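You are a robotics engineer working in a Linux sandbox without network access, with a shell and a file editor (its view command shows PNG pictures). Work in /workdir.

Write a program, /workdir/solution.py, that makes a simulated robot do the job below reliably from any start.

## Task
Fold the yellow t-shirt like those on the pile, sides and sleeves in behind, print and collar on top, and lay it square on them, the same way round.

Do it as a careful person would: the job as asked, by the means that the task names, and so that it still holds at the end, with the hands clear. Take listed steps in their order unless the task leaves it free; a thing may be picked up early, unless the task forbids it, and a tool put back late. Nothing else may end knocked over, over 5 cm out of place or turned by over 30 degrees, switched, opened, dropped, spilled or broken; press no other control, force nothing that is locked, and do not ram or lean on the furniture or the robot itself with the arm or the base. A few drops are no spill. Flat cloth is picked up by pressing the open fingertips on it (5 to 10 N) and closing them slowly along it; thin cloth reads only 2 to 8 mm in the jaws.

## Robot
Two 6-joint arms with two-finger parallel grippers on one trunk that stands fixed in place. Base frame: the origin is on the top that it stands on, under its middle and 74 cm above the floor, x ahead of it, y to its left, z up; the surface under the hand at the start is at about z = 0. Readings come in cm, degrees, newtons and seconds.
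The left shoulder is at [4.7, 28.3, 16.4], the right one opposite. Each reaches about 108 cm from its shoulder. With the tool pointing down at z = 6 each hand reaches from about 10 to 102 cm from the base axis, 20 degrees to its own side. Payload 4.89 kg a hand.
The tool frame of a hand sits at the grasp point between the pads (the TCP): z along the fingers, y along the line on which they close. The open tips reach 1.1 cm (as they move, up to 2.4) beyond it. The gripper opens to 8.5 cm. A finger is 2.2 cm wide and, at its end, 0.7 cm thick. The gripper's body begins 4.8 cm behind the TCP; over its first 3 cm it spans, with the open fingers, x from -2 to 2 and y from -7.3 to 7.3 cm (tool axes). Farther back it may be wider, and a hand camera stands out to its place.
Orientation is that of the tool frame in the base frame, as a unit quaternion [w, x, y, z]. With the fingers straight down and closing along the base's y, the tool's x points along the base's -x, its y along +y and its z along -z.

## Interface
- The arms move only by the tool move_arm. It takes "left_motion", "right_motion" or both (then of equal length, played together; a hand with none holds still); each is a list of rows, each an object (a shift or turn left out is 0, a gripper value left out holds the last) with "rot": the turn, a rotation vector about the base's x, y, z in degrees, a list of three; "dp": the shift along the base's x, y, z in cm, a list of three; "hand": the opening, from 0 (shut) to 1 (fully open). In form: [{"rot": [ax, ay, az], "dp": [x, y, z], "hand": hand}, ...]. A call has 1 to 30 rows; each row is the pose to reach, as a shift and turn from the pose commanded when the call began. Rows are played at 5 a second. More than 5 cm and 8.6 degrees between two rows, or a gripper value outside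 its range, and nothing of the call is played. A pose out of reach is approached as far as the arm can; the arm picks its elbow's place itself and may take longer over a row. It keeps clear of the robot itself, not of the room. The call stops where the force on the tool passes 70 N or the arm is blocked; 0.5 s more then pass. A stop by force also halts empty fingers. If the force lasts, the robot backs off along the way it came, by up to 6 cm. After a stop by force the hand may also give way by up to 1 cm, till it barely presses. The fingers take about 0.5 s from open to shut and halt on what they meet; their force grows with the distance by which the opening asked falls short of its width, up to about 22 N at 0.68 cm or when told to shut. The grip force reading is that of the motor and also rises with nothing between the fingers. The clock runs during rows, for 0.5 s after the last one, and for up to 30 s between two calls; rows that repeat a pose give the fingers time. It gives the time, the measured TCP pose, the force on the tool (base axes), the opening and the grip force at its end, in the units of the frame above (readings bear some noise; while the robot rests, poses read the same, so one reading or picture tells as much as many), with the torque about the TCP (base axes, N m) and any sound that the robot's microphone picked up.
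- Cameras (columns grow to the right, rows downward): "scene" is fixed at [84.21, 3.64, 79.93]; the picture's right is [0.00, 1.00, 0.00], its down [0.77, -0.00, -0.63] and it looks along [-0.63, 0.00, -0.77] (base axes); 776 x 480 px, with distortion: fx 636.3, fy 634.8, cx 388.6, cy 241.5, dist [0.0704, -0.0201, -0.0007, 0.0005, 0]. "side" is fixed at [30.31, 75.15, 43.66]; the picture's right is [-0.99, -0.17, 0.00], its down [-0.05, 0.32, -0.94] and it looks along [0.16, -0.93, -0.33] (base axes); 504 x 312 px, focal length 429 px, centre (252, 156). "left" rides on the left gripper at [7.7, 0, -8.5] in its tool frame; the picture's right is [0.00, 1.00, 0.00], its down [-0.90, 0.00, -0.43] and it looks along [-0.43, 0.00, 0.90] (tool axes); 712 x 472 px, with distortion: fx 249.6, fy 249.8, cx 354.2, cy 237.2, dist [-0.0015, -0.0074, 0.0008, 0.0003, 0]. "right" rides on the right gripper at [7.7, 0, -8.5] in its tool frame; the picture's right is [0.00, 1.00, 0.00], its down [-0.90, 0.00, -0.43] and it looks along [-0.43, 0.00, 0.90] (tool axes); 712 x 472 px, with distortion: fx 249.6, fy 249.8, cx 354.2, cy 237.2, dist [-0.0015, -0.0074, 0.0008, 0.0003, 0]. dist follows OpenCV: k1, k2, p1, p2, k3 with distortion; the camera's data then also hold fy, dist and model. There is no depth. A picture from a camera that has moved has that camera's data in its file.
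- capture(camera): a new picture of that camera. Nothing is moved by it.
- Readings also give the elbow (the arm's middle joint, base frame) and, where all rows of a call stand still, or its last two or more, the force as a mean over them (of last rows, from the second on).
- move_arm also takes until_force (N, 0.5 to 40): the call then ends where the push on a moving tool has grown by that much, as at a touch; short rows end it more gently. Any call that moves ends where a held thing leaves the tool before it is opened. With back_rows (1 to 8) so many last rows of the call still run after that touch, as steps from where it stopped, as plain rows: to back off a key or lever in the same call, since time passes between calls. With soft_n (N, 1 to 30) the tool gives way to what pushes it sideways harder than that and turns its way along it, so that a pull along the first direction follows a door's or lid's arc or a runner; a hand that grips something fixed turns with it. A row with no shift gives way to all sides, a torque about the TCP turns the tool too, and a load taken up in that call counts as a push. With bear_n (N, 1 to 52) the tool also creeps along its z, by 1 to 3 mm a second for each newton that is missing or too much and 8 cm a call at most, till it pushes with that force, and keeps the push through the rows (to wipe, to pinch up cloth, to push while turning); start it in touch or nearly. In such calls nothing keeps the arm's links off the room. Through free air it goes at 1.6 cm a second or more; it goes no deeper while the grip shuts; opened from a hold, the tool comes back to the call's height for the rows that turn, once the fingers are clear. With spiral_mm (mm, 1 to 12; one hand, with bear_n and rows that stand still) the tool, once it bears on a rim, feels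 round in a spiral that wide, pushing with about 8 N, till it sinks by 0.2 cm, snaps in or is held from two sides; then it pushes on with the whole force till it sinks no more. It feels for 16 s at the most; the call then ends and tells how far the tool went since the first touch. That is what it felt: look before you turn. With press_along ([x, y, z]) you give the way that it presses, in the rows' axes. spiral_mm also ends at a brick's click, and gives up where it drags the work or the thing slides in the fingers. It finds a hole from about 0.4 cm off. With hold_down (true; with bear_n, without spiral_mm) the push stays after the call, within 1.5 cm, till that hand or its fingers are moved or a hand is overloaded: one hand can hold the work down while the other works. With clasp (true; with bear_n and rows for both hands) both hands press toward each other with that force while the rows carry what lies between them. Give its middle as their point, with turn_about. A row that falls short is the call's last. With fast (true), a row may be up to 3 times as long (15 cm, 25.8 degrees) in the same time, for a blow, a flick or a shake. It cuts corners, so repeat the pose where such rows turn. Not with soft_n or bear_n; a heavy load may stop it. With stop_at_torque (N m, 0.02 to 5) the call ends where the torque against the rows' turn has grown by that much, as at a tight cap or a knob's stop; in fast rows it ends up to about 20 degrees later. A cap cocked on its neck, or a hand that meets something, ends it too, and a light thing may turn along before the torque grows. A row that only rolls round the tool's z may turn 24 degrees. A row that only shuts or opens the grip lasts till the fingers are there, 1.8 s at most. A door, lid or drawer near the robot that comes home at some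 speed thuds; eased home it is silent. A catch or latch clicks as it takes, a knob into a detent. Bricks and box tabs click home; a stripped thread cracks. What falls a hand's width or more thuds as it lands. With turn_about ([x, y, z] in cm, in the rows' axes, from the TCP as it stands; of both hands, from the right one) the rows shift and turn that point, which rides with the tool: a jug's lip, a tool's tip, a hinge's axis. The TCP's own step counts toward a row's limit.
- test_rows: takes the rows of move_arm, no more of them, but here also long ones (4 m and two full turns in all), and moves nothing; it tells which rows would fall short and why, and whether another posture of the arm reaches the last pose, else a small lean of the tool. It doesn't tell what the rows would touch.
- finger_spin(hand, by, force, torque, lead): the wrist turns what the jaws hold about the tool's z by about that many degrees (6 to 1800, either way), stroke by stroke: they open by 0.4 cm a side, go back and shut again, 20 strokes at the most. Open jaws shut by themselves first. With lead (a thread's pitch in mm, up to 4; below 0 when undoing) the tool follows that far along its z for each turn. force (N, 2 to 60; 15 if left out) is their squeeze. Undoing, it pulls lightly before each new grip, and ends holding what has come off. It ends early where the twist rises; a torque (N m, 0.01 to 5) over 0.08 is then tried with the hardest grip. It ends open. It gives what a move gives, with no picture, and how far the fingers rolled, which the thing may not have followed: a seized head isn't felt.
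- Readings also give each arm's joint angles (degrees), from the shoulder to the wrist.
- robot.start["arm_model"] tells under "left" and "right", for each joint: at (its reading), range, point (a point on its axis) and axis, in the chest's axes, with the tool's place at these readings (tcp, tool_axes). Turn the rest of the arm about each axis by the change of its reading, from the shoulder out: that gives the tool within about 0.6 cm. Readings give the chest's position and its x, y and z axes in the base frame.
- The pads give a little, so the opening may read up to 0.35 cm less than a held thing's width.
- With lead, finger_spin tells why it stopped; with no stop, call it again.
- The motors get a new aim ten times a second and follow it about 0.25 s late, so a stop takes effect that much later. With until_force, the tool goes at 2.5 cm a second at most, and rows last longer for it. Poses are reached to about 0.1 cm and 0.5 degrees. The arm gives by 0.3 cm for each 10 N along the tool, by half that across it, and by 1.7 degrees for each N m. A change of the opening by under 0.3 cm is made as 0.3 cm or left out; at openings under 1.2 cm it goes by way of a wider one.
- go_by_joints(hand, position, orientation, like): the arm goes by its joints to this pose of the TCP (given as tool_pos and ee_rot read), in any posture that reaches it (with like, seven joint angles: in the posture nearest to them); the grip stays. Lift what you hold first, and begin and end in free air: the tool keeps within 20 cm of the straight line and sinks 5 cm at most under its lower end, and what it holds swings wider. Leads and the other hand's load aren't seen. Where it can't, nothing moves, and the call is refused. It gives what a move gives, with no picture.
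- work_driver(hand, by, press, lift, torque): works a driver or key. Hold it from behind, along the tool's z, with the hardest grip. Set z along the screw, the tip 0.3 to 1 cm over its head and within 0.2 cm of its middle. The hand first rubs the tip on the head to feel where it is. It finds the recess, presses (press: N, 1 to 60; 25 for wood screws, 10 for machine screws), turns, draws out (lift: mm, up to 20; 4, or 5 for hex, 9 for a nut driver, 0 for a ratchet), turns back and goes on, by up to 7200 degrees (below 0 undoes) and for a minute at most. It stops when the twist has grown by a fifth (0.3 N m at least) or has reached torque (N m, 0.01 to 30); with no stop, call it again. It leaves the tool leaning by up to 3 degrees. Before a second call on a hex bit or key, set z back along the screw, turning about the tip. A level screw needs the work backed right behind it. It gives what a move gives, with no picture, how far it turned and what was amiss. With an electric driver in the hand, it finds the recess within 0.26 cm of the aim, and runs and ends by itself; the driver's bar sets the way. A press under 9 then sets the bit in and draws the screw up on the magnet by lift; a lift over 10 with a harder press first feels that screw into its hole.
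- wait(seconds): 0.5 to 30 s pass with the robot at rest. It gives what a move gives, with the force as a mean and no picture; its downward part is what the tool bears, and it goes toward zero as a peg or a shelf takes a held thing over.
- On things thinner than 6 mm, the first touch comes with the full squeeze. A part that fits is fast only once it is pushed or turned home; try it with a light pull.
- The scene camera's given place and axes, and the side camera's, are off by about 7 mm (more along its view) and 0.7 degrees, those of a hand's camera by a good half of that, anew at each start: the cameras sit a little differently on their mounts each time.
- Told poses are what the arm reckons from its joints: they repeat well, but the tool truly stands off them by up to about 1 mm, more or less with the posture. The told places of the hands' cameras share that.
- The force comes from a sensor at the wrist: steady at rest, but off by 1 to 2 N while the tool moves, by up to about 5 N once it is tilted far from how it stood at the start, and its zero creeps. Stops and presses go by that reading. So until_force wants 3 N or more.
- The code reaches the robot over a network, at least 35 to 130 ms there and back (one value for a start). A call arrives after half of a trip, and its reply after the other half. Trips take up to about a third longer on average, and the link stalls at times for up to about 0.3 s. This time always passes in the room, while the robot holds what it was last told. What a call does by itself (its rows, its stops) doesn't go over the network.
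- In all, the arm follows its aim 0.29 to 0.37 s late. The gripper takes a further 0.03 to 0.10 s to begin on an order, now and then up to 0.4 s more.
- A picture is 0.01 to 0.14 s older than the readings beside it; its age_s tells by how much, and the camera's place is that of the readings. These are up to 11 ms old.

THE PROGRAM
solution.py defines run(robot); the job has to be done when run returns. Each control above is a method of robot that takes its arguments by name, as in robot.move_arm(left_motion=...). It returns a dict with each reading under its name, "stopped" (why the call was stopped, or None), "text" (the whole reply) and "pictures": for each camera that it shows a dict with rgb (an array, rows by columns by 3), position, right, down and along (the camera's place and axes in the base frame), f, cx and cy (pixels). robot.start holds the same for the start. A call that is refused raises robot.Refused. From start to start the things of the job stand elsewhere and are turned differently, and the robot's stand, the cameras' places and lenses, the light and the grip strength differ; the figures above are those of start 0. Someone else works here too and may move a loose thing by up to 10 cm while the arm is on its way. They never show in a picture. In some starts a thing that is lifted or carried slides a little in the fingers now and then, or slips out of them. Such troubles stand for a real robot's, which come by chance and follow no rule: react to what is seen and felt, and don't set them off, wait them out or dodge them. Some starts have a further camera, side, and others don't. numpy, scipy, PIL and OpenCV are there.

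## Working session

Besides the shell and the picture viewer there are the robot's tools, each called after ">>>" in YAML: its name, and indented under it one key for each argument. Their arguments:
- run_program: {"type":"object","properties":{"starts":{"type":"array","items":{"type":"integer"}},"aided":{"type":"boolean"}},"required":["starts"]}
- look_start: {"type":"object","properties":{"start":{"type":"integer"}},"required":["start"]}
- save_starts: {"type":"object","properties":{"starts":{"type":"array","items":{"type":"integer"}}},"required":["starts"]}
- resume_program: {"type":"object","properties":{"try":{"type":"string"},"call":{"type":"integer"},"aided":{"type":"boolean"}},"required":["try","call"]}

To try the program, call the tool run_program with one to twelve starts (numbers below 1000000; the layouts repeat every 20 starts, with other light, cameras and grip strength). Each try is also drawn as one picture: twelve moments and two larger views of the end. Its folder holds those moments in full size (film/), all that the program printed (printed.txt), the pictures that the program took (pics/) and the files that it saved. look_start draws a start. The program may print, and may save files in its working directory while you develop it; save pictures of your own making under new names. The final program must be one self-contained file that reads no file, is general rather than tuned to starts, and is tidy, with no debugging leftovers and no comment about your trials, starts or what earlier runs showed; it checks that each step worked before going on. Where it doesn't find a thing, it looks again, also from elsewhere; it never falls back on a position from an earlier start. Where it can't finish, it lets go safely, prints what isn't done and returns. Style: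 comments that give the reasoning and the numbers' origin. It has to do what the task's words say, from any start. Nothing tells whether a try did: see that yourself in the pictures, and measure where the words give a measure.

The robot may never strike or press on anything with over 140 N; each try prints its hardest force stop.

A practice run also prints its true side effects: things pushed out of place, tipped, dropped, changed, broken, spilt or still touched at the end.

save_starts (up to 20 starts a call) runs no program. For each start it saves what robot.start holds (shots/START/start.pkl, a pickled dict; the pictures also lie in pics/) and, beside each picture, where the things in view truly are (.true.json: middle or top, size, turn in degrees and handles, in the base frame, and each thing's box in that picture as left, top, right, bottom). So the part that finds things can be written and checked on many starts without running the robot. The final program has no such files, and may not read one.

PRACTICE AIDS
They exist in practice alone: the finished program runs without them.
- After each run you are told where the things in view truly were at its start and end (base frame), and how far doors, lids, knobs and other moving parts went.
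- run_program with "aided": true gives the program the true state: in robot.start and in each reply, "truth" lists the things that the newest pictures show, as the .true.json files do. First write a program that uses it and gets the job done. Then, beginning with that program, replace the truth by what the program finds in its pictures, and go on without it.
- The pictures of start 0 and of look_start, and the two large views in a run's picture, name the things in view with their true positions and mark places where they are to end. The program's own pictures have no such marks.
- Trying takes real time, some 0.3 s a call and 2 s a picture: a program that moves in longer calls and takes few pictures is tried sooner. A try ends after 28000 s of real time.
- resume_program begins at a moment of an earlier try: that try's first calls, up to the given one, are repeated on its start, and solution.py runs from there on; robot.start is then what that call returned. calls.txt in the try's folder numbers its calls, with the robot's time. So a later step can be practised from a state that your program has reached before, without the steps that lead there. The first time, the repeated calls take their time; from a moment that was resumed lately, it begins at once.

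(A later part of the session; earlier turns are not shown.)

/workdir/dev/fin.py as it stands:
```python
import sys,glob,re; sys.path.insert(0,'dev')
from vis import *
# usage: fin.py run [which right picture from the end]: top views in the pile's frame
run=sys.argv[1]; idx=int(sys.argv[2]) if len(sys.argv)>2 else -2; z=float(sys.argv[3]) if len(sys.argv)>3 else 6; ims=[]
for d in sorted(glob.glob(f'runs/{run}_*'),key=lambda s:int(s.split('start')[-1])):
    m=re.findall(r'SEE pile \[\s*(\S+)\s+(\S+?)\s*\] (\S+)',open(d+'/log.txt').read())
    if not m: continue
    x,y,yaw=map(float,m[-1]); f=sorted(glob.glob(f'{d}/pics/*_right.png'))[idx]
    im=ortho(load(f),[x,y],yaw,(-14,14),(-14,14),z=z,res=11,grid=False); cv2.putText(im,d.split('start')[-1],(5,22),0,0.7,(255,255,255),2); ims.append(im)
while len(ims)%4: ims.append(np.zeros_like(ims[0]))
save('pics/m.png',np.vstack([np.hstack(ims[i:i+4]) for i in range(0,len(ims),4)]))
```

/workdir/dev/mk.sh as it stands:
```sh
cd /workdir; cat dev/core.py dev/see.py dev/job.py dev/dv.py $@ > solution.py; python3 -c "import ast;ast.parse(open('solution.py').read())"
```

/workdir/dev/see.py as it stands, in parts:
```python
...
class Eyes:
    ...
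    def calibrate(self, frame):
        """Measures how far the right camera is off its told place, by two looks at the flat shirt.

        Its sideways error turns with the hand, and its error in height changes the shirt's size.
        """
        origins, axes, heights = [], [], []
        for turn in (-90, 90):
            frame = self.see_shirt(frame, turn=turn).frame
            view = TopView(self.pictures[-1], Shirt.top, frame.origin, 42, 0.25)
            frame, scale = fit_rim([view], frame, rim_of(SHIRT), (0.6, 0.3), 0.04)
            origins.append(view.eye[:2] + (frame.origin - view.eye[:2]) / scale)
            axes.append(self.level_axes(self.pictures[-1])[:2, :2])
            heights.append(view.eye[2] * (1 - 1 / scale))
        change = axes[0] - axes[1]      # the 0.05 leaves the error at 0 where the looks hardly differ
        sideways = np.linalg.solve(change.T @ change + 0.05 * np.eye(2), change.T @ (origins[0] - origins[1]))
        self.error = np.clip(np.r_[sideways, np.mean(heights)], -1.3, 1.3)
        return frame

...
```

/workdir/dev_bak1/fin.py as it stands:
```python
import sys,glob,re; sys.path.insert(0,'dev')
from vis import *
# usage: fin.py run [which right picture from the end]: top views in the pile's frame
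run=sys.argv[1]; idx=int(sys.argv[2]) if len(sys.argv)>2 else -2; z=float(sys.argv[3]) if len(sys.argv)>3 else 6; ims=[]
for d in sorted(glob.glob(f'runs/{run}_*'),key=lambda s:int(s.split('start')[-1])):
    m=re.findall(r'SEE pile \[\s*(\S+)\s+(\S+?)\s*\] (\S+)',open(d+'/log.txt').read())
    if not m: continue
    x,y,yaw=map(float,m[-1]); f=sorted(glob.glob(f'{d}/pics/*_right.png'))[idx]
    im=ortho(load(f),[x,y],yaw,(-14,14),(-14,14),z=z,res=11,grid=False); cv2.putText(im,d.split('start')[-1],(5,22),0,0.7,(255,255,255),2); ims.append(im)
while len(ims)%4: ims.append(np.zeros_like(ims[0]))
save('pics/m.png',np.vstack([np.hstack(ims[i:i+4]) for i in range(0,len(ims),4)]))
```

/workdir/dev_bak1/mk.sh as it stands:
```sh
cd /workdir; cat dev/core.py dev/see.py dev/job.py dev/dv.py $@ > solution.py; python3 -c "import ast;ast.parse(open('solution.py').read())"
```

>>> run_program:
  starts: [0,1,2,3,5,7,9,12,14,16,17,18]
  aided: true

```text
start 0: the program ran to its end; ended at 39 s after 22 calls; force stops 0; side effects: none; picture: runs/027_start0/film.png
truly, at the start (base frame, cm): yellow t-shirt middle [39.6, 5.7, 0.2], its own corners (two of the hem, then the upper outer ends) [[22.8, -13.4, 0.2], [16.3, 16.0, 0.3], [44.5, 30.4, 0.3], [54.4, -14.6, 0.3]], the middle of its top edge [57.2, 9.6, 0.2], 100% lying open; folded yellow t-shirt middle [42.8, -33.2, 3.0], turned -118.0 degrees; folded yellow t-shirt middle [42.5, -34.0, 1.0], turned -121.0 degrees; silk primula pot middle [74.0, 52.8, 6.5], turned -90.0 degrees
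truly, at the end (base frame, cm): yellow t-shirt middle [39.8, 3.5, 0.4], its own corners (two of the hem, then the upper outer ends) [[22.5, -13.0, 0.2], [19.0, 4.9, 1.4], [50.1, 4.2, 1.6], [54.2, -14.0, 0.2]], the middle of its top edge [56.6, 10.2, 0.2], 81% lying open; folded yellow t-shirt middle [42.8, -33.2, 3.0], turned -118.0 degrees; folded yellow t-shirt middle [42.5, -34.0, 1.0], turned -121.0 degrees

start 1: the program ran to its end; ended at 55 s after 34 calls; force stops 0; side effects: none; picture: runs/027_start1/film.png
truly, at the start (base frame, cm): yellow t-shirt middle [37.3, 14.2, 0.2], its own corners (two of the hem, then the upper outer ends) [[17.0, -1.1, 0.2], [16.6, 29.0, 0.3], [47.1, 37.3, 0.3], [47.7, -8.7, 0.3]], the middle of its top edge [55.3, 14.4, 0.2], 100% lying open; silk primula pot middle [74.0, 62.8, 6.5], turned -90.0 degrees; folded yellow t-shirt middle [46.0, -28.3, 3.0], turned -96.0 degrees; folded yellow t-shirt middle [46.5, -29.0, 1.0], turned -98.0 degrees
truly, at the end (base frame, cm): yellow t-shirt middle [40.0, 6.9, 0.5], its own corners (two of the hem, then the upper outer ends) [[26.7, -12.8, 0.2], [19.5, 4.0, 1.5], [48.9, 10.5, 0.7], [57.8, -7.1, 0.2]], the middle of its top edge [55.1, 17.2, 0.2], 80% lying open; folded yellow t-shirt middle [46.0, -28.3, 3.0], turned -96.0 degrees; folded yellow t-shirt middle [46.5, -29.0, 1.0], turned -98.0 degrees

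start 2: the program ran to its end; ended at 39 s after 22 calls; force stops 0; side effects: none; picture: runs/027_start2/film.png
truly, at the start (base frame, cm): yellow t-shirt middle [47.3, -4.5, 0.2], its own corners (two of the hem, then the upper outer ends) [[29.5, -22.7, 0.2], [24.6, 7.0, 0.3], [53.5, 19.8, 0.3], [61.0, -25.6, 0.3]], the middle of its top edge [65.0, -1.6, 0.2], 100% lying open; folded yellow t-shirt middle [43.8, -39.1, 3.0], turned -107.0 degrees; folded yellow t-shirt middle [43.9, -39.9, 1.0], turned -109.0 degrees
truly, at the end (base frame, cm): yellow t-shirt middle [47.3, -6.8, 0.5], its own corners (two of the hem, then the upper outer ends) [[29.1, -22.1, 0.2], [26.6, -3.9, 1.4], [57.6, -6.7, 1.4], [60.6, -25.1, 0.2]], the middle of its top edge [64.5, -1.0, 0.2], 79% lying open; folded yellow t-shirt middle [43.8, -39.1, 3.0], turned -107.0 degrees; folded yellow t-shirt middle [43.9, -39.9, 1.0], turned -109.0 degrees

start 3: the program ran to its end; ended at 68 s after 34 calls; force stops 0; side effects: none; picture: runs/027_start3/film.png
truly, at the start (base frame, cm): yellow t-shirt middle [33.3, -5.9, 0.2], its own corners (two of the hem, then the upper outer ends) [[13.4, -21.8, 0.2], [12.2, 8.3, 0.3], [42.4, 17.5, 0.3], [44.3, -28.5, 0.3]], the middle of its top edge [51.3, -5.1, 0.2], 100% lying open; silk primula pot middle [64.0, 47.8, 6.5], turned -90.0 degrees; folded yellow t-shirt middle [33.2, -44.9, 3.0], turned -63.0 degrees; folded yellow t-shirt middle [34.0, -45.1, 1.0], turned -66.0 degrees
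truly, at the end (base frame, cm): yellow t-shirt middle [39.1, -5.3, 0.4], its own corners (two of the hem, then the upper outer ends) [[19.4, -18.5, 0.2], [19.1, -0.2, 1.5], [48.8, -5.9, 0.7], [50.4, -24.9, 0.2]], the middle of its top edge [56.8, -1.7, 0.2], 79% lying open; folded yellow t-shirt middle [33.2, -44.9, 3.0], turned -63.0 degrees; folded yellow t-shirt middle [34.0, -45.1, 1.0], turned -66.0 degrees

start 5: the program ran to its end; ended at 57 s after 34 calls; force stops 0; side effects: none; picture: runs/027_start5/film.png
truly, at the start (base frame, cm): yellow t-shirt middle [44.4, 11.2, 0.2], its own corners (two of the hem, then the upper outer ends) [[23.4, -3.2, 0.2], [24.4, 26.9, 0.3], [55.3, 33.8, 0.3], [53.7, -12.2, 0.3]], the middle of its top edge [62.4, 10.6, 0.2], 100% lying open; folded yellow t-shirt middle [28.3, -36.3, 3.0], turned -78.0 degrees
truly, at the end (base frame, cm): yellow t-shirt middle [44.8, 6.7, 0.4], its own corners (two of the hem, then the upper outer ends) [[22.6, -1.8, 0.2], [26.1, 16.1, 1.5], [53.9, 2.8, 1.2], [51.4, -15.0, 0.2]], the middle of its top edge [63.0, 6.4, 0.2], 80% lying open

start 7: the program ran to its end; ended at 57 s after 34 calls; force stops 0; side effects: none; picture: runs/027_start7/film.png
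truly, at the start (base frame, cm): yellow t-shirt middle [38.5, 11.8, 0.2], its own corners (two of the hem, then the upper outer ends) [[18.3, -3.6, 0.2], [17.7, 26.5, 0.3], [48.1, 35.0, 0.3], [49.0, -11.0, 0.3]], the middle of its top edge [56.5, 12.2, 0.2], 100% lying open; silk primula pot middle [74.0, 62.8, 6.5], turned -90.0 degrees; folded yellow t-shirt middle [36.2, -30.7, 3.0], turned -94.0 degrees; folded yellow t-shirt middle [36.7, -31.4, 1.0], turned -97.0 degrees
truly, at the end (base frame, cm): yellow t-shirt middle [39.7, 3.6, 0.4], its own corners (two of the hem, then the upper outer ends) [[21.5, -11.7, 0.2], [19.0, 6.8, 1.6], [48.8, 3.1, 1.8], [53.0, -14.8, 0.2]], the middle of its top edge [57.0, 9.3, 0.2], 80% lying open; folded yellow t-shirt middle [36.2, -30.7, 3.0], turned -94.0 degrees; folded yellow t-shirt middle [36.7, -31.4, 1.0], turned -97.0 degrees

start 9: the program ran to its end; ended at 68 s after 34 calls; force stops 0; side effects: none; picture: runs/027_start9/film.png
truly, at the start (base frame, cm): yellow t-shirt middle [32.0, -5.3, 0.2], its own corners (two of the hem, then the upper outer ends) [[13.7, -23.0, 0.2], [9.6, 6.8, 0.2], [38.9, 18.8, 0.3], [45.1, -26.8, 0.3]], the middle of its top edge [49.8, -2.9, 0.2], 100% lying open; folded yellow t-shirt middle [34.7, -49.1, 3.0], turned -71.0 degrees; folded yellow t-shirt middle [35.4, -49.1, 1.0], turned -74.0 degrees; silk primula pot middle [64.0, 42.8, 6.5], turned -90.0 degrees
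truly, at the end (base frame, cm): yellow t-shirt middle [39.2, -5.3, 0.4], its own corners (two of the hem, then the upper outer ends) [[18.8, -17.6, 0.2], [19.4, 0.9, 1.6], [48.7, -6.7, 1.3], [49.5, -25.6, 0.2]], the middle of its top edge [57.2, -2.5, 0.2], 81% lying open; folded yellow t-shirt middle [34.7, -49.1, 3.0], turned -71.0 degrees; folded yellow t-shirt middle [35.4, -49.1, 1.0], turned -74.0 degrees

start 12: the program ran to its end; ended at 59 s after 34 calls; force stops 0; side effects: none; picture: runs/027_start12/film.png
truly, at the start (base frame, cm): yellow t-shirt middle [40.7, 9.4, 0.2], its own corners (two of the hem, then the upper outer ends) [[16.9, 0.3, 0.2], [24.9, 29.4, 0.2], [56.6, 28.9, 0.3], [44.3, -15.5, 0.3]], the middle of its top edge [58.0, 4.6, 0.2], 100% lying open; silk primula pot middle [74.0, 57.8, 6.5], turned -90.0 degrees; folded yellow t-shirt middle [27.3, -23.9, 3.0], turned -117.0 degrees; folded yellow t-shirt middle [27.1, -24.8, 1.0], turned -120.0 degrees
truly, at the end (base frame, cm): yellow t-shirt middle [41.4, 3.8, 0.4], its own corners (two of the hem, then the upper outer ends) [[18.5, -2.4, 0.2], [24.0, 14.6, 1.2], [50.3, -0.7, 1.4], [45.8, -18.4, 0.2]], the middle of its top edge [59.4, 1.7, 0.2], 80% lying open; folded yellow t-shirt middle [27.3, -23.9, 3.0], turned -117.0 degrees; folded yellow t-shirt middle [27.1, -24.8, 1.0], turned -120.0 degrees

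start 14: the program ran to its end; ended at 59 s after 35 calls; force stops 0; side effects: none; picture: runs/027_start14/film.png
truly, at the start (base frame, cm): yellow t-shirt middle [31.1, -8.3, 0.2], its own corners (two of the hem, then the upper outer ends) [[12.5, -25.7, 0.2], [9.0, 4.2, 0.3], [38.4, 15.7, 0.3], [43.8, -30.0, 0.3]], the middle of its top edge [49.0, -6.2, 0.2], 100% lying open; silk primula pot middle [69.0, 42.8, 6.5], turned -90.0 degrees
truly, at the end (base frame, cm): yellow t-shirt middle [39.0, -8.4, 0.4], its own corners (two of the hem, then the upper outer ends) [[16.9, -17.5, 0.2], [20.4, -0.2, 1.3], [47.7, -10.6, 1.2], [46.0, -30.1, 0.2]], the middle of its top edge [57.1, -8.5, 0.2], 81% lying open; folded yellow t-shirt middle [25.9, -45.5, 3.0], turned -116.0 degrees; folded yellow t-shirt middle [25.7, -46.4, 1.0], turned -118.0 degrees

start 16: the program ran to its end; ended at 57 s after 34 calls; force stops 0; side effects: none; picture: runs/027_start16/film.png
truly, at the start (base frame, cm): yellow t-shirt middle [35.4, -6.6, 0.2], its own corners (two of the hem, then the upper outer ends) [[14.3, -20.8, 0.2], [15.5, 9.2, 0.3], [46.4, 16.0, 0.3], [44.6, -30.0, 0.3]], the middle of its top edge [53.4, -7.3, 0.2], 100% lying open; silk primula pot middle [74.0, 47.8, 6.5], turned -90.0 degrees; folded yellow t-shirt middle [35.9, -46.1, 3.0], turned -61.0 degrees; folded yellow t-shirt middle [36.6, -46.4, 1.0], turned -64.0 degrees
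truly, at the end (base frame, cm): yellow t-shirt middle [38.4, -8.2, 0.4], its own corners (two of the hem, then the upper outer ends) [[16.2, -16.9, 0.2], [20.1, 1.4, 1.7], [47.4, -10.5, 1.1], [45.0, -30.0, 0.2]], the middle of its top edge [56.6, -8.6, 0.2], 81% lying open; folded yellow t-shirt middle [35.9, -46.1, 3.0], turned -61.0 degrees; folded yellow t-shirt middle [36.6, -46.4, 1.0], turned -64.0 degrees

start 17: the program ran to its end; ended at 57 s after 34 calls; force stops 0; side effects: none; picture: runs/027_start17/film.png
truly, at the start (base frame, cm): yellow t-shirt middle [36.3, 1.4, 0.2], its own corners (two of the hem, then the upper outer ends) [[13.0, -8.9, 0.2], [19.5, 20.5, 0.3], [51.1, 21.7, 0.3], [41.2, -23.3, 0.3]], the middle of its top edge [53.9, -2.5, 0.2], 100% lying open; silk primula pot middle [74.0, 52.8, 6.5], turned -90.0 degrees; folded yellow t-shirt middle [33.7, -37.9, 3.0], turned -66.0 degrees; folded yellow t-shirt middle [34.4, -37.9, 1.0], turned -68.0 degrees
truly, at the end (base frame, cm): yellow t-shirt middle [38.9, 0.5, 0.5], its own corners (two of the hem, then the upper outer ends) [[17.7, -10.0, 0.2], [19.5, 8.2, 1.6], [48.3, -2.1, 1.5], [47.7, -20.3, 0.2]], the middle of its top edge [56.9, 2.0, 0.2], 79% lying open; folded yellow t-shirt middle [33.7, -37.9, 3.0], turned -66.0 degrees; folded yellow t-shirt middle [34.4, -37.9, 1.0], turned -68.0 degrees

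start 18: the program ran to its end; ended at 40 s after 22 calls; force stops 0; side effects: none; picture: runs/027_start18/film.png
truly, at the start (base frame, cm): yellow t-shirt middle [39.2, -4.2, 0.2], its own corners (two of the hem, then the upper outer ends) [[14.5, -10.0, 0.2], [26.3, 17.7, 0.3], [57.6, 13.0, 0.3], [39.5, -29.3, 0.3]], the middle of its top edge [55.8, -11.3, 0.2], 100% lying open; folded yellow t-shirt middle [32.9, -52.3, 3.0], turned -74.0 degrees; folded yellow t-shirt middle [33.6, -52.3, 1.0], turned -77.0 degrees
truly, at the end (base frame, cm): yellow t-shirt middle [38.0, -6.2, 0.4], its own corners (two of the hem, then the upper outer ends) [[14.6, -9.5, 0.2], [21.9, 6.8, 1.4], [45.9, -12.1, 1.2], [39.8, -28.7, 0.2]], the middle of its top edge [55.8, -10.3, 0.2], 80% lying open; folded yellow t-shirt middle [32.9, -52.3, 3.0], turned -74.0 degrees; folded yellow t-shirt middle [33.6, -52.3, 1.0], turned -77.0 degrees
```

```bash
cd /workdir && cat runs/027_start0/log.txt | cut -c1-220; grep -h "error\|MOVED\|agreement" runs/027_*/log.txt | grep -v agreement
```

```text
   agreement 0.92 0.01
[3.8] travel | l [28. 36. 22.  0.] F[ 0.4  0.1 -0.5] w2.96 | r [ 40.1   0.1  34.1 -78.9] F[ 0.   0.3 -0.4] w8.52
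   agreement 0.92 0.0
   SEE shirt [38.95  6.04] 11.69
      true own [-19.8 -15.8   0.2] [-20.2  14.3   0.3] [10.4 22.7  0.3] [ 10.9 -23.3   0.3] neck [18.6 -0.2  0.2] c [ 0.6 -0.5  0.2] top 0.8
[11.2] travel | l [28.  36.1 22.  -0. ] F[-0.4  0.4  0.2] w2.96 | r [ 37.6  12.1  34.2 101.9] F[-0.3 -0.4  0. ] w8.52
   agreement 0.91 0.0
   SEE shirt [39.15  5.13] 12.19
      true own [-19.9 -14.7   0.2] [-20.   15.4   0.3] [10.6 23.6  0.3] [ 10.7 -22.5   0.3] neck [18.6  0.6  0.2] c [0.6 0.5 0.2] top 0.8
   error [-0.01  0.46  0.59]
[16.6] travel | l [28. 36. 22. -0.] F[0.  0.2 0. ] w2.96 | r [ 48.  -31.2  24.1  -0.1] F[-0.8  0.9 -0.1] w8.52
   SEE pile [ 42.38 -33.14] -28.93 17.65 16.12 0.28 0.95 0.94
      true pile [0.4 0.1 3. ] 0.93
[20.9] travel | l [28. 36. 22. -0.] F[0.1 0.1 0.2] w2.96 | r [45.   6.4 34.2 12.1] F[-0.2  0.5  0. ] w8.52
   agreement 0.98 0.0
   SEE shirt [38.99  5.56] 12.0
      true own [-19.8 -15.2   0.2] [-20.   14.9   0.3] [10.6 23.1  0.3] [ 10.9 -22.9   0.3] neck [18.7  0.2  0.2] c [0.6 0.  0.2] top 0.8
[25.1] travel | l [42.7 28.4  5.  43. ] F[-0.2  0.1  0.3] w3.55 | r [19.  15.8  4.9 12. ] F[-0.4  0.   0.1] w3.43
   allowed 3.16
[27.6] press | l [42.7 28.4  0.6 43. ] F[0.1 0.4 0.3] w3.55 | r [18.9 15.7  0.7 11.9] F[-0.3  0.3  0.4] w3.43
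[29.2] press | l [42.7 28.4  0.1 42.9] F[-0.9 -1.6  9.8] w3.64 | r [19.  15.8  0.1 11.9] F[-1.2 -0.6  7.8] w3.52
[31.9] pinch | l [43.7 27.4  0.3 43.2] F[-1.3  2.2  7.3] w0.36 | r [19.2 14.3  0.2 12.4] F[-0.6  2.8  8.4] w0.36
[35.4] handle | l [ 48.3   5.8   1.2 -19.2] F[ 0.  -0.5  1.5] w0.27 | r [20.8  6.9  1.2 11.8] F[ 1.3  1.4 -0.5] w0.36
[39.2] handle | l [ 46.9   1.9  12.  -18.7] F[-0.4 -0.2  0.3] w2.87 | r [21.7  2.5 12.  11.9] F[-0.2 -0.3  0. ] w2.92
tion.py", line 1200, in do
    self.lay_on_pile(self.turn_over(self.fold(frame)))
                                    ~~~~~~~~~^^^^^^^
  File "solution.py", line 1158, in fold
    shirt = self.step(frame, eyes.see_shirt, lambda *_: plans)
  File "solution.py", line 1127, in step
    elif not self.eyes.moved_away(cloth) and self.hands.handle(plan, target and target()):
                                             ~~~~~~~~~~~~~~~~~^^^^^^^^^^^^^^^^^^^^^^^^^^^
  File "solution.py", line 1038, in handle
    self.go({hand: withdrawal(self.arms.now(hand), plan.back, plan.upright) for hand in HANDS}, 2.5)
    ~~~~~~~^^^^^^^^^^^^^^^^^^^^^^^^^^^^^^^^^^^^^^^^^^^^^^^^^^^^^^^^^^^^^^^^^^^^^^^^^^^^^^^^^^^^^^^^^
  File "solution.py", line 969, in go
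    return self.arms.move(ways, step, **options)
           ~~~~~~~~~~~~~~^^^^^^^^^^^^^^^^^^^^^^^
  File "solution.py", line 1227, in g
    after(a, r); return r
    ~~~~~^^^^^^
  File "solution.py", line 1232, in _move
    if n == 'handle' and PEEK and sys._getframe(2).f_locals['plan'].thickness > 0.3: s.robot.capture(camera='right')
                                  ~~~~~~~~~~~~~~~~~~~~~~~~~^^^^^^^^
KeyError: "local variable ''plan'' is not defined"

real 142.55 cpu 2.14
   error [-0.01  0.46  0.59]
   error [-0.08 -0.45  0.31]
   error [0.13 0.14 0.7 ]
   error [-0.04 -0.1   1.13]
   error [0.14 0.01 0.45]
   error [ 0.08 -0.42 -0.09]
   error [ 0.47 -0.03  0.28]
   error [ 0.19 -0.1   0.23]
   error [-0.1  -0.21  0.64]
   error [ 0.08 -0.04  0.58]
   error [ 0.24 -0.04  0.66]
   error [-0.75 -0.01  1.11]
```

```bash
cd /workdir && for d in runs/027_*; do echo $d $(grep -h "error" $d/log.txt | head -1) $(grep -h -A2 "SEE pile" $d/log.txt | grep "SEE pile\|true pile" | head -2); done; grep -h "MOVED\|VETO\|POOR\|unclear\|TROUBLE" runs/027_*/log.txt
python3 - <<'E'
p='/workdir/dev/dv.py'; s=open(p).read()
s=s.replace("sys._getframe(2).f_locals['plan'].thickness > 0.3","'plan' in sys._getframe(2).f_locals and sys._getframe(2).f_locals['plan'].thickness > 0.3")
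open(p,'w').write(s)
E
```

```text
runs/027_start0 error [-0.01 0.46 0.59] SEE pile [ 42.38 -33.14] -28.93 17.65 16.12 0.28 0.95 0.94 true pile [0.4 0.1 3. ] 0.93
runs/027_start1 error [-0.08 -0.45 0.31] SEE pile [ 45.75 -28.46] -6.46 17.58 16.01 0.35 0.96 1.0 true pile [0.2 0.2 3. ] 0.46
runs/027_start12 error [0.13 0.14 0.7 ] SEE pile [ 27.09 -23.9 ] -28.02 17.65 16.01 0.35 0.95 0.9 true pile [0.2 0.1 3. ] 1.02
runs/027_start14 error [-0.04 -0.1 1.13] SEE pile [ 25.4 -45.39] -26.34 17.67 16.06 0.3 0.95 0.98 true pile [0.5 0.1 3. ] 0.34
runs/027_start16 error [0.14 0.01 0.45] SEE pile [ 35.92 -46.35] 28.45 17.71 16.17 0.3 0.95 1.0 true pile [0.1 0.2 3. ] 0.55
runs/027_start17 error [ 0.08 -0.42 -0.09] SEE pile [ 33.4 -38.08] 24.21 17.73 16.2 0.29 0.95 1.0 true pile [0.4 0. 3. ] -0.21
runs/027_start18 error [ 0.47 -0.03 0.28] SEE pile [ 32.74 -52.48] 16.05 17.64 16.15 0.32 0.96 1.0 true pile [0.2 0.1 3. ] -0.05
runs/027_start2 error [ 0.19 -0.1 0.23] SEE pile [ 43.43 -39.23] -17.53 17.76 16.1 0.3 0.95 1.0 true pile [0.3 0.2 3. ] 0.53
runs/027_start3 error [-0.1 -0.21 0.64] SEE pile [ 33.02 -45.2 ] 26.2 17.8 16.15 0.26 0.95 1.0 true pile [0.3 0.2 3. ] 0.8
runs/027_start5 error [ 0.08 -0.04 0.58] SEE pile [ 28.14 -36.53] 11.12 17.59 16.12 0.36 0.95 0.96 true pile [0.2 0.2 3. ] 0.88
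runs/027_start7 error [ 0.24 -0.04 0.66] SEE pile [ 35.77 -30.72] -4.84 17.68 16.09 0.32 0.95 1.0 true pile [0.4 0.1 3. ] 0.84
runs/027_start9 error [-0.75 -0.01 1.11] SEE pile [ 34.39 -49.08] 18.83 17.62 16.1 0.3 0.96 1.0 true pile [ 0.3 -0.1 3. ] 0.17
```

```bash
cd /workdir && python3 - <<'E'
p='dev/see.py'; s=open(p).read()
s=s.replace('''            origins.append(view.eye''','''            scale /= 1.012      # from the right height, the cloth's edge reads this far outside the outline
            origins.append(view.eye''')
open(p,'w').write(s)
E
sh dev/mk.sh
```

```text
(no output)
```

>>> run_program:
  starts: [0,1,2,3,5,7,9,12,14,16,17,18]
  aided: true

```text
start 0: the program ran to its end; ended at 174 s after 106 calls; force stops 0; side effects: none; picture: runs/028_start0/film.png
truly, at the start (base frame, cm): yellow t-shirt middle [39.6, 5.7, 0.2], its own corners (two of the hem, then the upper outer ends) [[22.8, -13.4, 0.2], [16.3, 16.0, 0.3], [44.5, 30.4, 0.3], [54.4, -14.6, 0.3]], the middle of its top edge [57.2, 9.6, 0.2], 100% lying open; folded yellow t-shirt middle [42.8, -33.2, 3.0], turned -118.0 degrees; folded yellow t-shirt middle [42.5, -34.0, 1.0], turned -121.0 degrees; silk primula pot middle [74.0, 52.8, 6.5], turned -90.0 degrees
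truly, at the end (base frame, cm): yellow t-shirt middle [42.1, -33.3, 5.5], its own corners (two of the hem, then the upper outer ends) [[52.2, -33.5, 5.1], [48.3, -41.0, 5.3], [45.8, -30.3, 6.3], [42.2, -38.0, 5.1]], the middle of its top edge [50.5, -37.8, 4.9], 26% lying open; folded yellow t-shirt middle [42.8, -33.2, 3.0], turned -118.0 degrees; folded yellow t-shirt middle [42.5, -34.0, 1.0], turned -121.0 degrees
The shirt lies folded on the pile.

start 1: the program ran to its end; ended at 232 s after 152 calls; force stops 0; side effects: none; picture: runs/028_start1/film.png
truly, at the start (base frame, cm): yellow t-shirt middle [37.3, 14.2, 0.2], its own corners (two of the hem, then the upper outer ends) [[17.0, -1.1, 0.2], [16.6, 29.0, 0.3], [47.1, 37.3, 0.3], [47.7, -8.7, 0.3]], the middle of its top edge [55.3, 14.4, 0.2], 100% lying open; silk primula pot middle [74.0, 62.8, 6.5], turned -90.0 degrees; folded yellow t-shirt middle [46.0, -28.3, 3.0], turned -96.0 degrees; folded yellow t-shirt middle [46.5, -29.0, 1.0], turned -98.0 degrees
truly, at the end (base frame, cm): yellow t-shirt middle [45.5, -28.3, 5.8], its own corners (two of the hem, then the upper outer ends) [[54.3, -26.4, 5.8], [54.7, -32.1, 5.4], [46.3, -24.4, 6.3], [47.0, -30.4, 5.8]], the middle of its top edge [54.6, -29.6, 7.5], 21% lying open; folded yellow t-shirt middle [46.0, -28.3, 3.0], turned -96.0 degrees; folded yellow t-shirt middle [46.5, -29.0, 1.0], turned -98.0 degrees
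The shirt lies folded on the pile.

start 2: the program ran to its end; ended at 176 s after 109 calls; force stops 0; side effects: none; picture: runs/028_start2/film.png
truly, at the start (base frame, cm): yellow t-shirt middle [47.3, -4.5, 0.2], its own corners (two of the hem, then the upper outer ends) [[29.5, -22.7, 0.2], [24.6, 7.0, 0.3], [53.5, 19.8, 0.3], [61.0, -25.6, 0.3]], the middle of its top edge [65.0, -1.6, 0.2], 100% lying open; folded yellow t-shirt middle [43.8, -39.1, 3.0], turned -107.0 degrees; folded yellow t-shirt middle [43.9, -39.9, 1.0], turned -109.0 degrees
truly, at the end (base frame, cm): yellow t-shirt middle [43.4, -39.2, 5.5], its own corners (two of the hem, then the upper outer ends) [[52.5, -38.3, 5.0], [51.1, -45.2, 5.0], [46.6, -36.2, 6.1], [45.7, -43.1, 5.6]], the middle of its top edge [52.0, -42.4, 4.9], 25% lying open; folded yellow t-shirt middle [43.8, -39.1, 3.0], turned -107.0 degrees; folded yellow t-shirt middle [43.9, -39.9, 1.0], turned -109.0 degrees
The shirt lies folded on the pile.

start 3: the program ran to its end; ended at 164 s after 87 calls; force stops 1, the hardest at 70 N; side effects: none; picture: runs/028_start3/film.png
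truly, at the start (base frame, cm): yellow t-shirt middle [33.3, -5.9, 0.2], its own corners (two of the hem, then the upper outer ends) [[13.4, -21.8, 0.2], [12.2, 8.3, 0.3], [42.4, 17.5, 0.3], [44.3, -28.5, 0.3]], the middle of its top edge [51.3, -5.1, 0.2], 100% lying open; silk primula pot middle [64.0, 47.8, 6.5], turned -90.0 degrees; folded yellow t-shirt middle [33.2, -44.9, 3.0], turned -63.0 degrees; folded yellow t-shirt middle [34.0, -45.1, 1.0], turned -66.0 degrees
truly, at the end (base frame, cm): yellow t-shirt middle [42.4, -2.8, 1.2], its own corners (two of the hem, then the upper outer ends) [[34.7, -6.3, 0.8], [39.3, -11.6, 1.3], [37.6, -1.5, 1.0], [42.6, -7.8, 1.0]], the middle of its top edge [35.5, -10.4, 0.2], 28% lying open; folded yellow t-shirt middle [33.2, -44.9, 3.0], turned -63.0 degrees; folded yellow t-shirt middle [34.0, -45.1, 1.0], turned -66.0 degrees
Stopped: a move was stopped: stopped in row 4 (right hand): the force on the tool passed its limit at 70 N (the readings are from after the stop); the commanded pose is now the measured one. Not done: turning it over, laying it on the pile.

start 5: the program ran to its end; ended at 231 s after 119 calls; force stops 0; side effects: none; picture: runs/028_start5/film.png
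truly, at the start (base frame, cm): yellow t-shirt middle [44.4, 11.2, 0.2], its own corners (two of the hem, then the upper outer ends) [[23.4, -3.2, 0.2], [24.4, 26.9, 0.3], [55.3, 33.8, 0.3], [53.7, -12.2, 0.3]], the middle of its top edge [62.4, 10.6, 0.2], 100% lying open; folded yellow t-shirt middle [28.3, -36.3, 3.0], turned -78.0 degrees
truly, at the end (base frame, cm): yellow t-shirt middle [27.7, -36.2, 5.6], its own corners (two of the hem, then the upper outer ends) [[34.7, -29.9, 5.0], [36.2, -37.6, 5.1], [28.4, -31.7, 6.3], [30.5, -38.5, 5.1]], the middle of its top edge [37.2, -35.2, 4.6], 25% lying open; folded yellow t-shirt middle [28.3, -36.3, 3.0], turned -78.0 degrees; folded yellow t-shirt middle [29.0, -36.4, 1.0], turned -81.0 degrees
The shirt lies folded on the pile.

start 7: the program ran to its end; ended at 195 s after 118 calls; force stops 0; side effects: none; picture: runs/028_start7/film.png
truly, at the start (base frame, cm): yellow t-shirt middle [38.5, 11.8, 0.2], its own corners (two of the hem, then the upper outer ends) [[18.3, -3.6, 0.2], [17.7, 26.5, 0.3], [48.1, 35.0, 0.3], [49.0, -11.0, 0.3]], the middle of its top edge [56.5, 12.2, 0.2], 100% lying open; silk primula pot middle [74.0, 62.8, 6.5], turned -90.0 degrees; folded yellow t-shirt middle [36.2, -30.7, 3.0], turned -94.0 degrees; folded yellow t-shirt middle [36.7, -31.4, 1.0], turned -97.0 degrees
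truly, at the end (base frame, cm): yellow t-shirt middle [35.8, -30.9, 5.5], its own corners (two of the hem, then the upper outer ends) [[44.3, -28.2, 6.1], [44.5, -35.0, 5.0], [38.2, -27.0, 6.0], [39.0, -34.9, 5.4]], the middle of its top edge [45.1, -32.1, 5.1], 26% lying open; folded yellow t-shirt middle [36.2, -30.7, 3.0], turned -94.0 degrees; folded yellow t-shirt middle [36.7, -31.4, 1.0], turned -97.0 degrees
The shirt lies folded on the pile.

start 9: the program ran to its end; ended at 210 s after 118 calls; force stops 0; side effects: none; picture: runs/028_start9/film.png
truly, at the start (base frame, cm): yellow t-shirt middle [32.0, -5.3, 0.2], its own corners (two of the hem, then the upper outer ends) [[13.7, -23.0, 0.2], [9.6, 6.8, 0.2], [38.9, 18.8, 0.3], [45.1, -26.8, 0.3]], the middle of its top edge [49.8, -2.9, 0.2], 100% lying open; folded yellow t-shirt middle [34.7, -49.1, 3.0], turned -71.0 degrees; folded yellow t-shirt middle [35.4, -49.1, 1.0], turned -74.0 degrees; silk primula pot middle [64.0, 42.8, 6.5], turned -90.0 degrees
truly, at the end (base frame, cm): yellow t-shirt middle [34.0, -48.8, 5.4], its own corners (two of the hem, then the upper outer ends) [[40.5, -42.8, 5.6], [44.2, -50.8, 4.8], [34.7, -44.9, 5.3], [37.3, -49.6, 4.6]], the middle of its top edge [43.1, -46.2, 4.7], 27% lying open; folded yellow t-shirt middle [34.7, -49.1, 3.0], turned -71.0 degrees; folded yellow t-shirt middle [35.4, -49.1, 1.0], turned -74.0 degrees; silk primula pot middle [64.0, 42.8, 6.5], turned -90.0 degrees
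The shirt lies folded on the pile.

start 12: the program ran to its end; ended at 204 s after 118 calls; force stops 0; side effects: none; picture: runs/028_start12/film.png
truly, at the start (base frame, cm): yellow t-shirt middle [40.7, 9.4, 0.2], its own corners (two of the hem, then the upper outer ends) [[16.9, 0.3, 0.2], [24.9, 29.4, 0.2], [56.6, 28.9, 0.3], [44.3, -15.5, 0.3]], the middle of its top edge [58.0, 4.6, 0.2], 100% lying open; silk primula pot middle [74.0, 57.8, 6.5], turned -90.0 degrees; folded yellow t-shirt middle [27.3, -23.9, 3.0], turned -117.0 degrees; folded yellow t-shirt middle [27.1, -24.8, 1.0], turned -120.0 degrees
truly, at the end (base frame, cm): yellow t-shirt middle [26.3, -24.0, 5.7], its own corners (two of the hem, then the upper outer ends) [[36.7, -24.8, 4.8], [32.2, -30.5, 5.0], [29.6, -21.3, 5.8], [26.6, -28.0, 5.3]], the middle of its top edge [33.3, -28.7, 4.7], 24% lying open; folded yellow t-shirt middle [27.3, -23.9, 3.0], turned -117.0 degrees; folded yellow t-shirt middle [27.1, -24.8, 1.0], turned -120.0 degrees
The shirt lies folded on the pile.

start 14: the program ran to its end; ended at 238 s after 121 calls; force stops 0; side effects: none; picture: runs/028_start14/film.png
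truly, at the start (base frame, cm): yellow t-shirt middle [31.1, -8.3, 0.2], its own corners (two of the hem, then the upper outer ends) [[12.5, -25.7, 0.2], [9.0, 4.2, 0.3], [38.4, 15.7, 0.3], [43.8, -30.0, 0.3]], the middle of its top edge [49.0, -6.2, 0.2], 100% lying open; silk primula pot middle [69.0, 42.8, 6.5], turned -90.0 degrees
truly, at the end (base frame, cm): yellow t-shirt middle [25.4, -45.1, 5.6], its own corners (two of the hem, then the upper outer ends) [[35.3, -46.3, 4.7], [30.9, -51.3, 5.5], [27.7, -42.1, 6.4], [25.6, -48.6, 4.7]], the middle of its top edge [33.2, -49.5, 4.7], 25% lying open; folded yellow t-shirt middle [25.9, -45.5, 3.0], turned -116.0 degrees; folded yellow t-shirt middle [25.7, -46.4, 1.0], turned -118.0 degrees
The shirt lies folded on the pile.

start 16: the program ran to its end; ended at 231 s after 119 calls; force stops 0; side effects: none; picture: runs/028_start16/film.png
truly, at the start (base frame, cm): yellow t-shirt middle [35.4, -6.6, 0.2], its own corners (two of the hem, then the upper outer ends) [[14.3, -20.8, 0.2], [15.5, 9.2, 0.3], [46.4, 16.0, 0.3], [44.6, -30.0, 0.3]], the middle of its top edge [53.4, -7.3, 0.2], 100% lying open; silk primula pot middle [74.0, 47.8, 6.5], turned -90.0 degrees; folded yellow t-shirt middle [35.9, -46.1, 3.0], turned -61.0 degrees; folded yellow t-shirt middle [36.6, -46.4, 1.0], turned -64.0 degrees
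truly, at the end (base frame, cm): yellow t-shirt middle [35.7, -46.3, 5.6], its own corners (two of the hem, then the upper outer ends) [[41.6, -38.6, 5.6], [45.3, -45.7, 5.2], [36.0, -42.6, 5.5], [37.9, -48.6, 4.9]], the middle of its top edge [43.4, -42.2, 4.8], 25% lying open; folded yellow t-shirt middle [35.9, -46.1, 3.0], turned -61.0 degrees; folded yellow t-shirt middle [36.6, -46.4, 1.0], turned -64.0 degrees
The shirt lies folded on the pile.

start 17: the program ran to its end; ended at 202 s after 119 calls; force stops 0; side effects: none; picture: runs/028_start17/film.png
truly, at the start (base frame, cm): yellow t-shirt middle [36.3, 1.4, 0.2], its own corners (two of the hem, then the upper outer ends) [[13.0, -8.9, 0.2], [19.5, 20.5, 0.3], [51.1, 21.7, 0.3], [41.2, -23.3, 0.3]], the middle of its top edge [53.9, -2.5, 0.2], 100% lying open; silk primula pot middle [74.0, 52.8, 6.5], turned -90.0 degrees; folded yellow t-shirt middle [33.7, -37.9, 3.0], turned -66.0 degrees; folded yellow t-shirt middle [34.4, -37.9, 1.0], turned -68.0 degrees
truly, at the end (base frame, cm): yellow t-shirt middle [33.4, -38.0, 5.6], its own corners (two of the hem, then the upper outer ends) [[38.5, -31.2, 5.0], [44.1, -39.3, 4.8], [34.4, -33.6, 5.8], [36.9, -39.6, 4.7]], the middle of its top edge [42.3, -35.7, 5.0], 26% lying open; folded yellow t-shirt middle [33.7, -37.9, 3.0], turned -66.0 degrees; folded yellow t-shirt middle [34.4, -37.9, 1.0], turned -68.0 degrees
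The shirt lies folded on the pile.

start 18: the program ran to its end; ended at 214 s after 108 calls; force stops 0; side effects: none; picture: runs/028_start18/film.png
truly, at the start (base frame, cm): yellow t-shirt middle [39.2, -4.2, 0.2], its own corners (two of the hem, then the upper outer ends) [[14.5, -10.0, 0.2], [26.3, 17.7, 0.3], [57.6, 13.0, 0.3], [39.5, -29.3, 0.3]], the middle of its top edge [55.8, -11.3, 0.2], 100% lying open; folded yellow t-shirt middle [32.9, -52.3, 3.0], turned -74.0 degrees; folded yellow t-shirt middle [33.6, -52.3, 1.0], turned -77.0 degrees
truly, at the end (base frame, cm): yellow t-shirt middle [32.5, -52.5, 5.6], its own corners (two of the hem, then the upper outer ends) [[39.3, -47.0, 5.0], [42.2, -54.5, 5.1], [32.6, -50.5, 6.0], [35.9, -54.8, 4.8]], the middle of its top edge [41.1, -50.4, 4.9], 25% lying open; folded yellow t-shirt middle [32.9, -52.2, 3.0], turned -74.0 degrees; folded yellow t-shirt middle [33.6, -52.3, 1.0], turned -77.0 degrees
The shirt lies folded on the pile.
```

```bash
cd /workdir; python3 dev/fin.py 028 -1; tail -22 runs/028_start3/log.txt | cut -c1-230; grep "MOVED\|VETO\|POOR\|unclear\|TROUBLE\|PUT" runs/028_*/log.txt | cut -c1-200; grep "SEE shirt_on" runs/028_*/log.txt
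```

```text
[129.7] press | l [28. 36. 22.  0.] F[ 0.9 -0.2 -0.1] w2.92 | r [ 46.5  -2.7   0.2 115.1] F[-0.5 -0.2  0.6] w8.53
[131.2] press | l [28. 36. 22.  0.] F[ 0.9 -0.2  0.2] w2.92 | r [ 46.4  -2.7  -0.6 115.2] F[-1.2 -0.9  7.6] w8.57
[134.3] slide | l [28. 36. 22.  0.] F[ 1.1  0.  -0.2] w2.92 | r [44.3 -2.9 -0.8 44.4] F[0.6 0.2 8.2] w8.63
[137.3] slide | l [28. 36. 22.  0.] F[ 0.9 -0.1  0.1] w2.92 | r [ 42.   -2.9  -0.8 -26.3] F[ 0.3 -0.3  7.8] w8.67
[138.5] slide | l [28. 36. 22.  0.] F[ 0.8 -0.1  0. ] w2.92 | r [ 41.9  -3.    7.8 -26.6] F[-0.7  0.2 -0.4] w8.53
   TROUBLE in move a move was stopped: stopped in row 3 (right hand): the held thing left the tool; the commanded pose is now the measured one
[139.6] slide | l [28. 36. 22.  0.] F[ 1.  -0.2 -0.5] w2.92 | r [ 41.9  -2.9  12.1 -26.6] F[-0.4  0.1 -0.7] w8.53
[142.7] travel | l [28. 36. 22.  0.] F[ 1.  -0.1 -0.1] w2.92 | r [46.5  1.1 24.1 42.6] F[ 0.   0.7 -0.3] w8.53
   SEE folded_shirt [41.91 -3.3 ] 227.21 19.6 16.68 0.55 0.98 1.0
      true own [ 7.2 -3.3  0.7] [7.6 3.5 1.2] [ 1.5 -4.3  1.1] [2.6 3.5 1. ] neck [ 9.7 -0.2  0.2] c [-0.9 -0.   1.2] top 3.8
[147.9] travel | l [ 32.   -3.7   6.  -42.6] F[-0.6  0.1  3. ] w8.0 | r [ 42.3 -13.3   6.1 137.1] F[-1.3 -1.5 -0.3] w8.23
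   allowed 2.39
[150.5] press | l [ 32.   -3.8   1.7 -42.9] F[ 0.  -0.6  1.8] w8.0 | r [ 42.3 -13.3   1.7 137.5] F[-1.5 -1.6 -0.4] w8.23
[152.0] press | l [ 31.9  -3.8   0.9 -42.9] F[ 0.1 -0.8  2.8] w8.0 | r [ 42.1 -13.3   0.5 137. ] F[-3.4 -1.9  3.7] w8.13
[153.5] press | l [ 31.9  -3.9   0.7 -43. ] F[-2.2 -2.3  6.5] w8.13 | r [ 42.3 -13.2   0.1 137.4] F[-2.8 -3.   3.4] w8.17
[154.7] pinch | l [ 32.3  -3.3   0.6 -42.8] F[0.  1.1 4.7] w3.99 | r [ 42.6 -12.9   0.1 136.9] F[-1.6 -1.7  3.9] w4.07
   TROUBLE in move a move was stopped: stopped in row 4 (right hand): the force on the tool passed its limit at 70 N (the readings are from after the stop); the commanded pose is now the measured one
   TROUBLE in pinch a move was stopped: stopped in row 4 (right hand): the force on the tool passed its limit at 70 N (the readings are from after the stop); the commanded pose is now the measured one
[161.8] retreat | l [ 32.3  -3.3  18.  -42.7] F[-0.1  0.   1.3] w3.0 | r [ 42.6 -12.9   0.1 136.9] F[-1.5 -1.   3.3] w4.07
[164.4] retreat | l [ 32.3  -3.3  18.  -42.8] F[ 0.2 -0.1  1.6] w3.0 | r [ 42.5 -12.9  18.  136.9] F[-1.2 -1.5 -1. ] w2.92
PRINT Stopped: a move was stopped: stopped in row 4 (right hand): the force on the tool passed its limit at 70 N (the readings are from after the stop); the commanded pose is now the measured one. Not done: turning it over, laying
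real 942.99 cpu 21.5
runs/028_start1/log.txt:   TROUBLE in move a move was stopped: stopped in row 4 (right hand): the held thing left the tool; the commanded pose is now the measured one
runs/028_start1/log.txt:   POOR PINCH
runs/028_start1/log.txt:   PUT BACK
runs/028_start1/log.txt:   POOR PINCH
runs/028_start1/log.txt:   PUT BACK
runs/028_start14/log.txt:   TROUBLE in move a move was stopped: stopped in row 4 (right hand): the held thing left the tool; the commanded pose is now the measured one
runs/028_start17/log.txt:   TROUBLE in move a move was stopped: stopped in row 4 (right hand): the held thing left the tool; the commanded pose is now the measured one
runs/028_start18/log.txt:   TROUBLE in move a move was stopped: stopped in row 4 (right hand): the held thing left the tool; the commanded pose is now the measured one
runs/028_start2/log.txt:   TROUBLE in move a move was stopped: stopped in row 4 (right hand): the held thing left the tool; the commanded pose is now the measured one
runs/028_start3/log.txt:   TROUBLE in move a move was stopped: stopped in row 3 (right hand): the held thing left the tool; the commanded pose is now the measured one
runs/028_start3/log.txt:   TROUBLE in move a move was stopped: stopped in row 4 (right hand): the force on the tool passed its limit at 70 N (the readings are from after the stop); the commanded pose 
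runs/028_start3/log.txt:   TROUBLE in pinch a move was stopped: stopped in row 4 (right hand): the force on the tool passed its limit at 70 N (the readings are from after the stop); the commanded pose
runs/028_start5/log.txt:   TROUBLE in move a move was stopped: stopped in row 4 (right hand): the held thing left the tool; the commanded pose is now the measured one
runs/028_start9/log.txt:   TROUBLE in move a move was stopped: stopped in row 3 (right hand): the held thing left the tool; the commanded pose is now the measured one
runs/028_start0/log.txt:   SEE shirt_on_the_pile [ 42.59 -33.67] -28.3 17.88 16.93 0.38 0.98 0.96
runs/028_start1/log.txt:   SEE shirt_on_the_pile [ 46.07 -28.43] -6.25 17.27 15.62 0.32 0.95 1.0
runs/028_start12/log.txt:   SEE shirt_on_the_pile [ 26.92 -24.36] -24.37 16.76 16.55 0.44 0.96 0.93
runs/028_start14/log.txt:   SEE shirt_on_the_pile [ 25.87 -45.25] -28.06 17.21 17.0 0.42 0.95 0.92
runs/028_start16/log.txt:   SEE shirt_on_the_pile [ 36.05 -46.27] 26.13 17.21 17.92 0.27 0.96 1.0
runs/028_start17/log.txt:   SEE shirt_on_the_pile [ 33.67 -37.96] 22.28 17.6 17.51 0.31 0.96 1.0
runs/028_start18/log.txt:   SEE shirt_on_the_pile [ 32.98 -52.56] 13.95 17.32 16.83 0.23 0.97 1.0
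runs/028_start2/log.txt:   SEE shirt_on_the_pile [ 43.61 -39.38] -17.51 17.64 16.88 0.38 0.96 1.0
runs/028_start5/log.txt:   SEE shirt_on_the_pile [ 28.37 -36.38] 10.83 17.31 17.03 0.48 0.97 0.96
runs/028_start7/log.txt:   SEE shirt_on_the_pile [ 36.1  -30.96] -4.61 17.81 17.18 0.7 0.97 1.0
runs/028_start9/log.txt:   SEE shirt_on_the_pile [ 34.21 -48.53] 18.31 17.8 17.45 0.48 0.97 1.0
```

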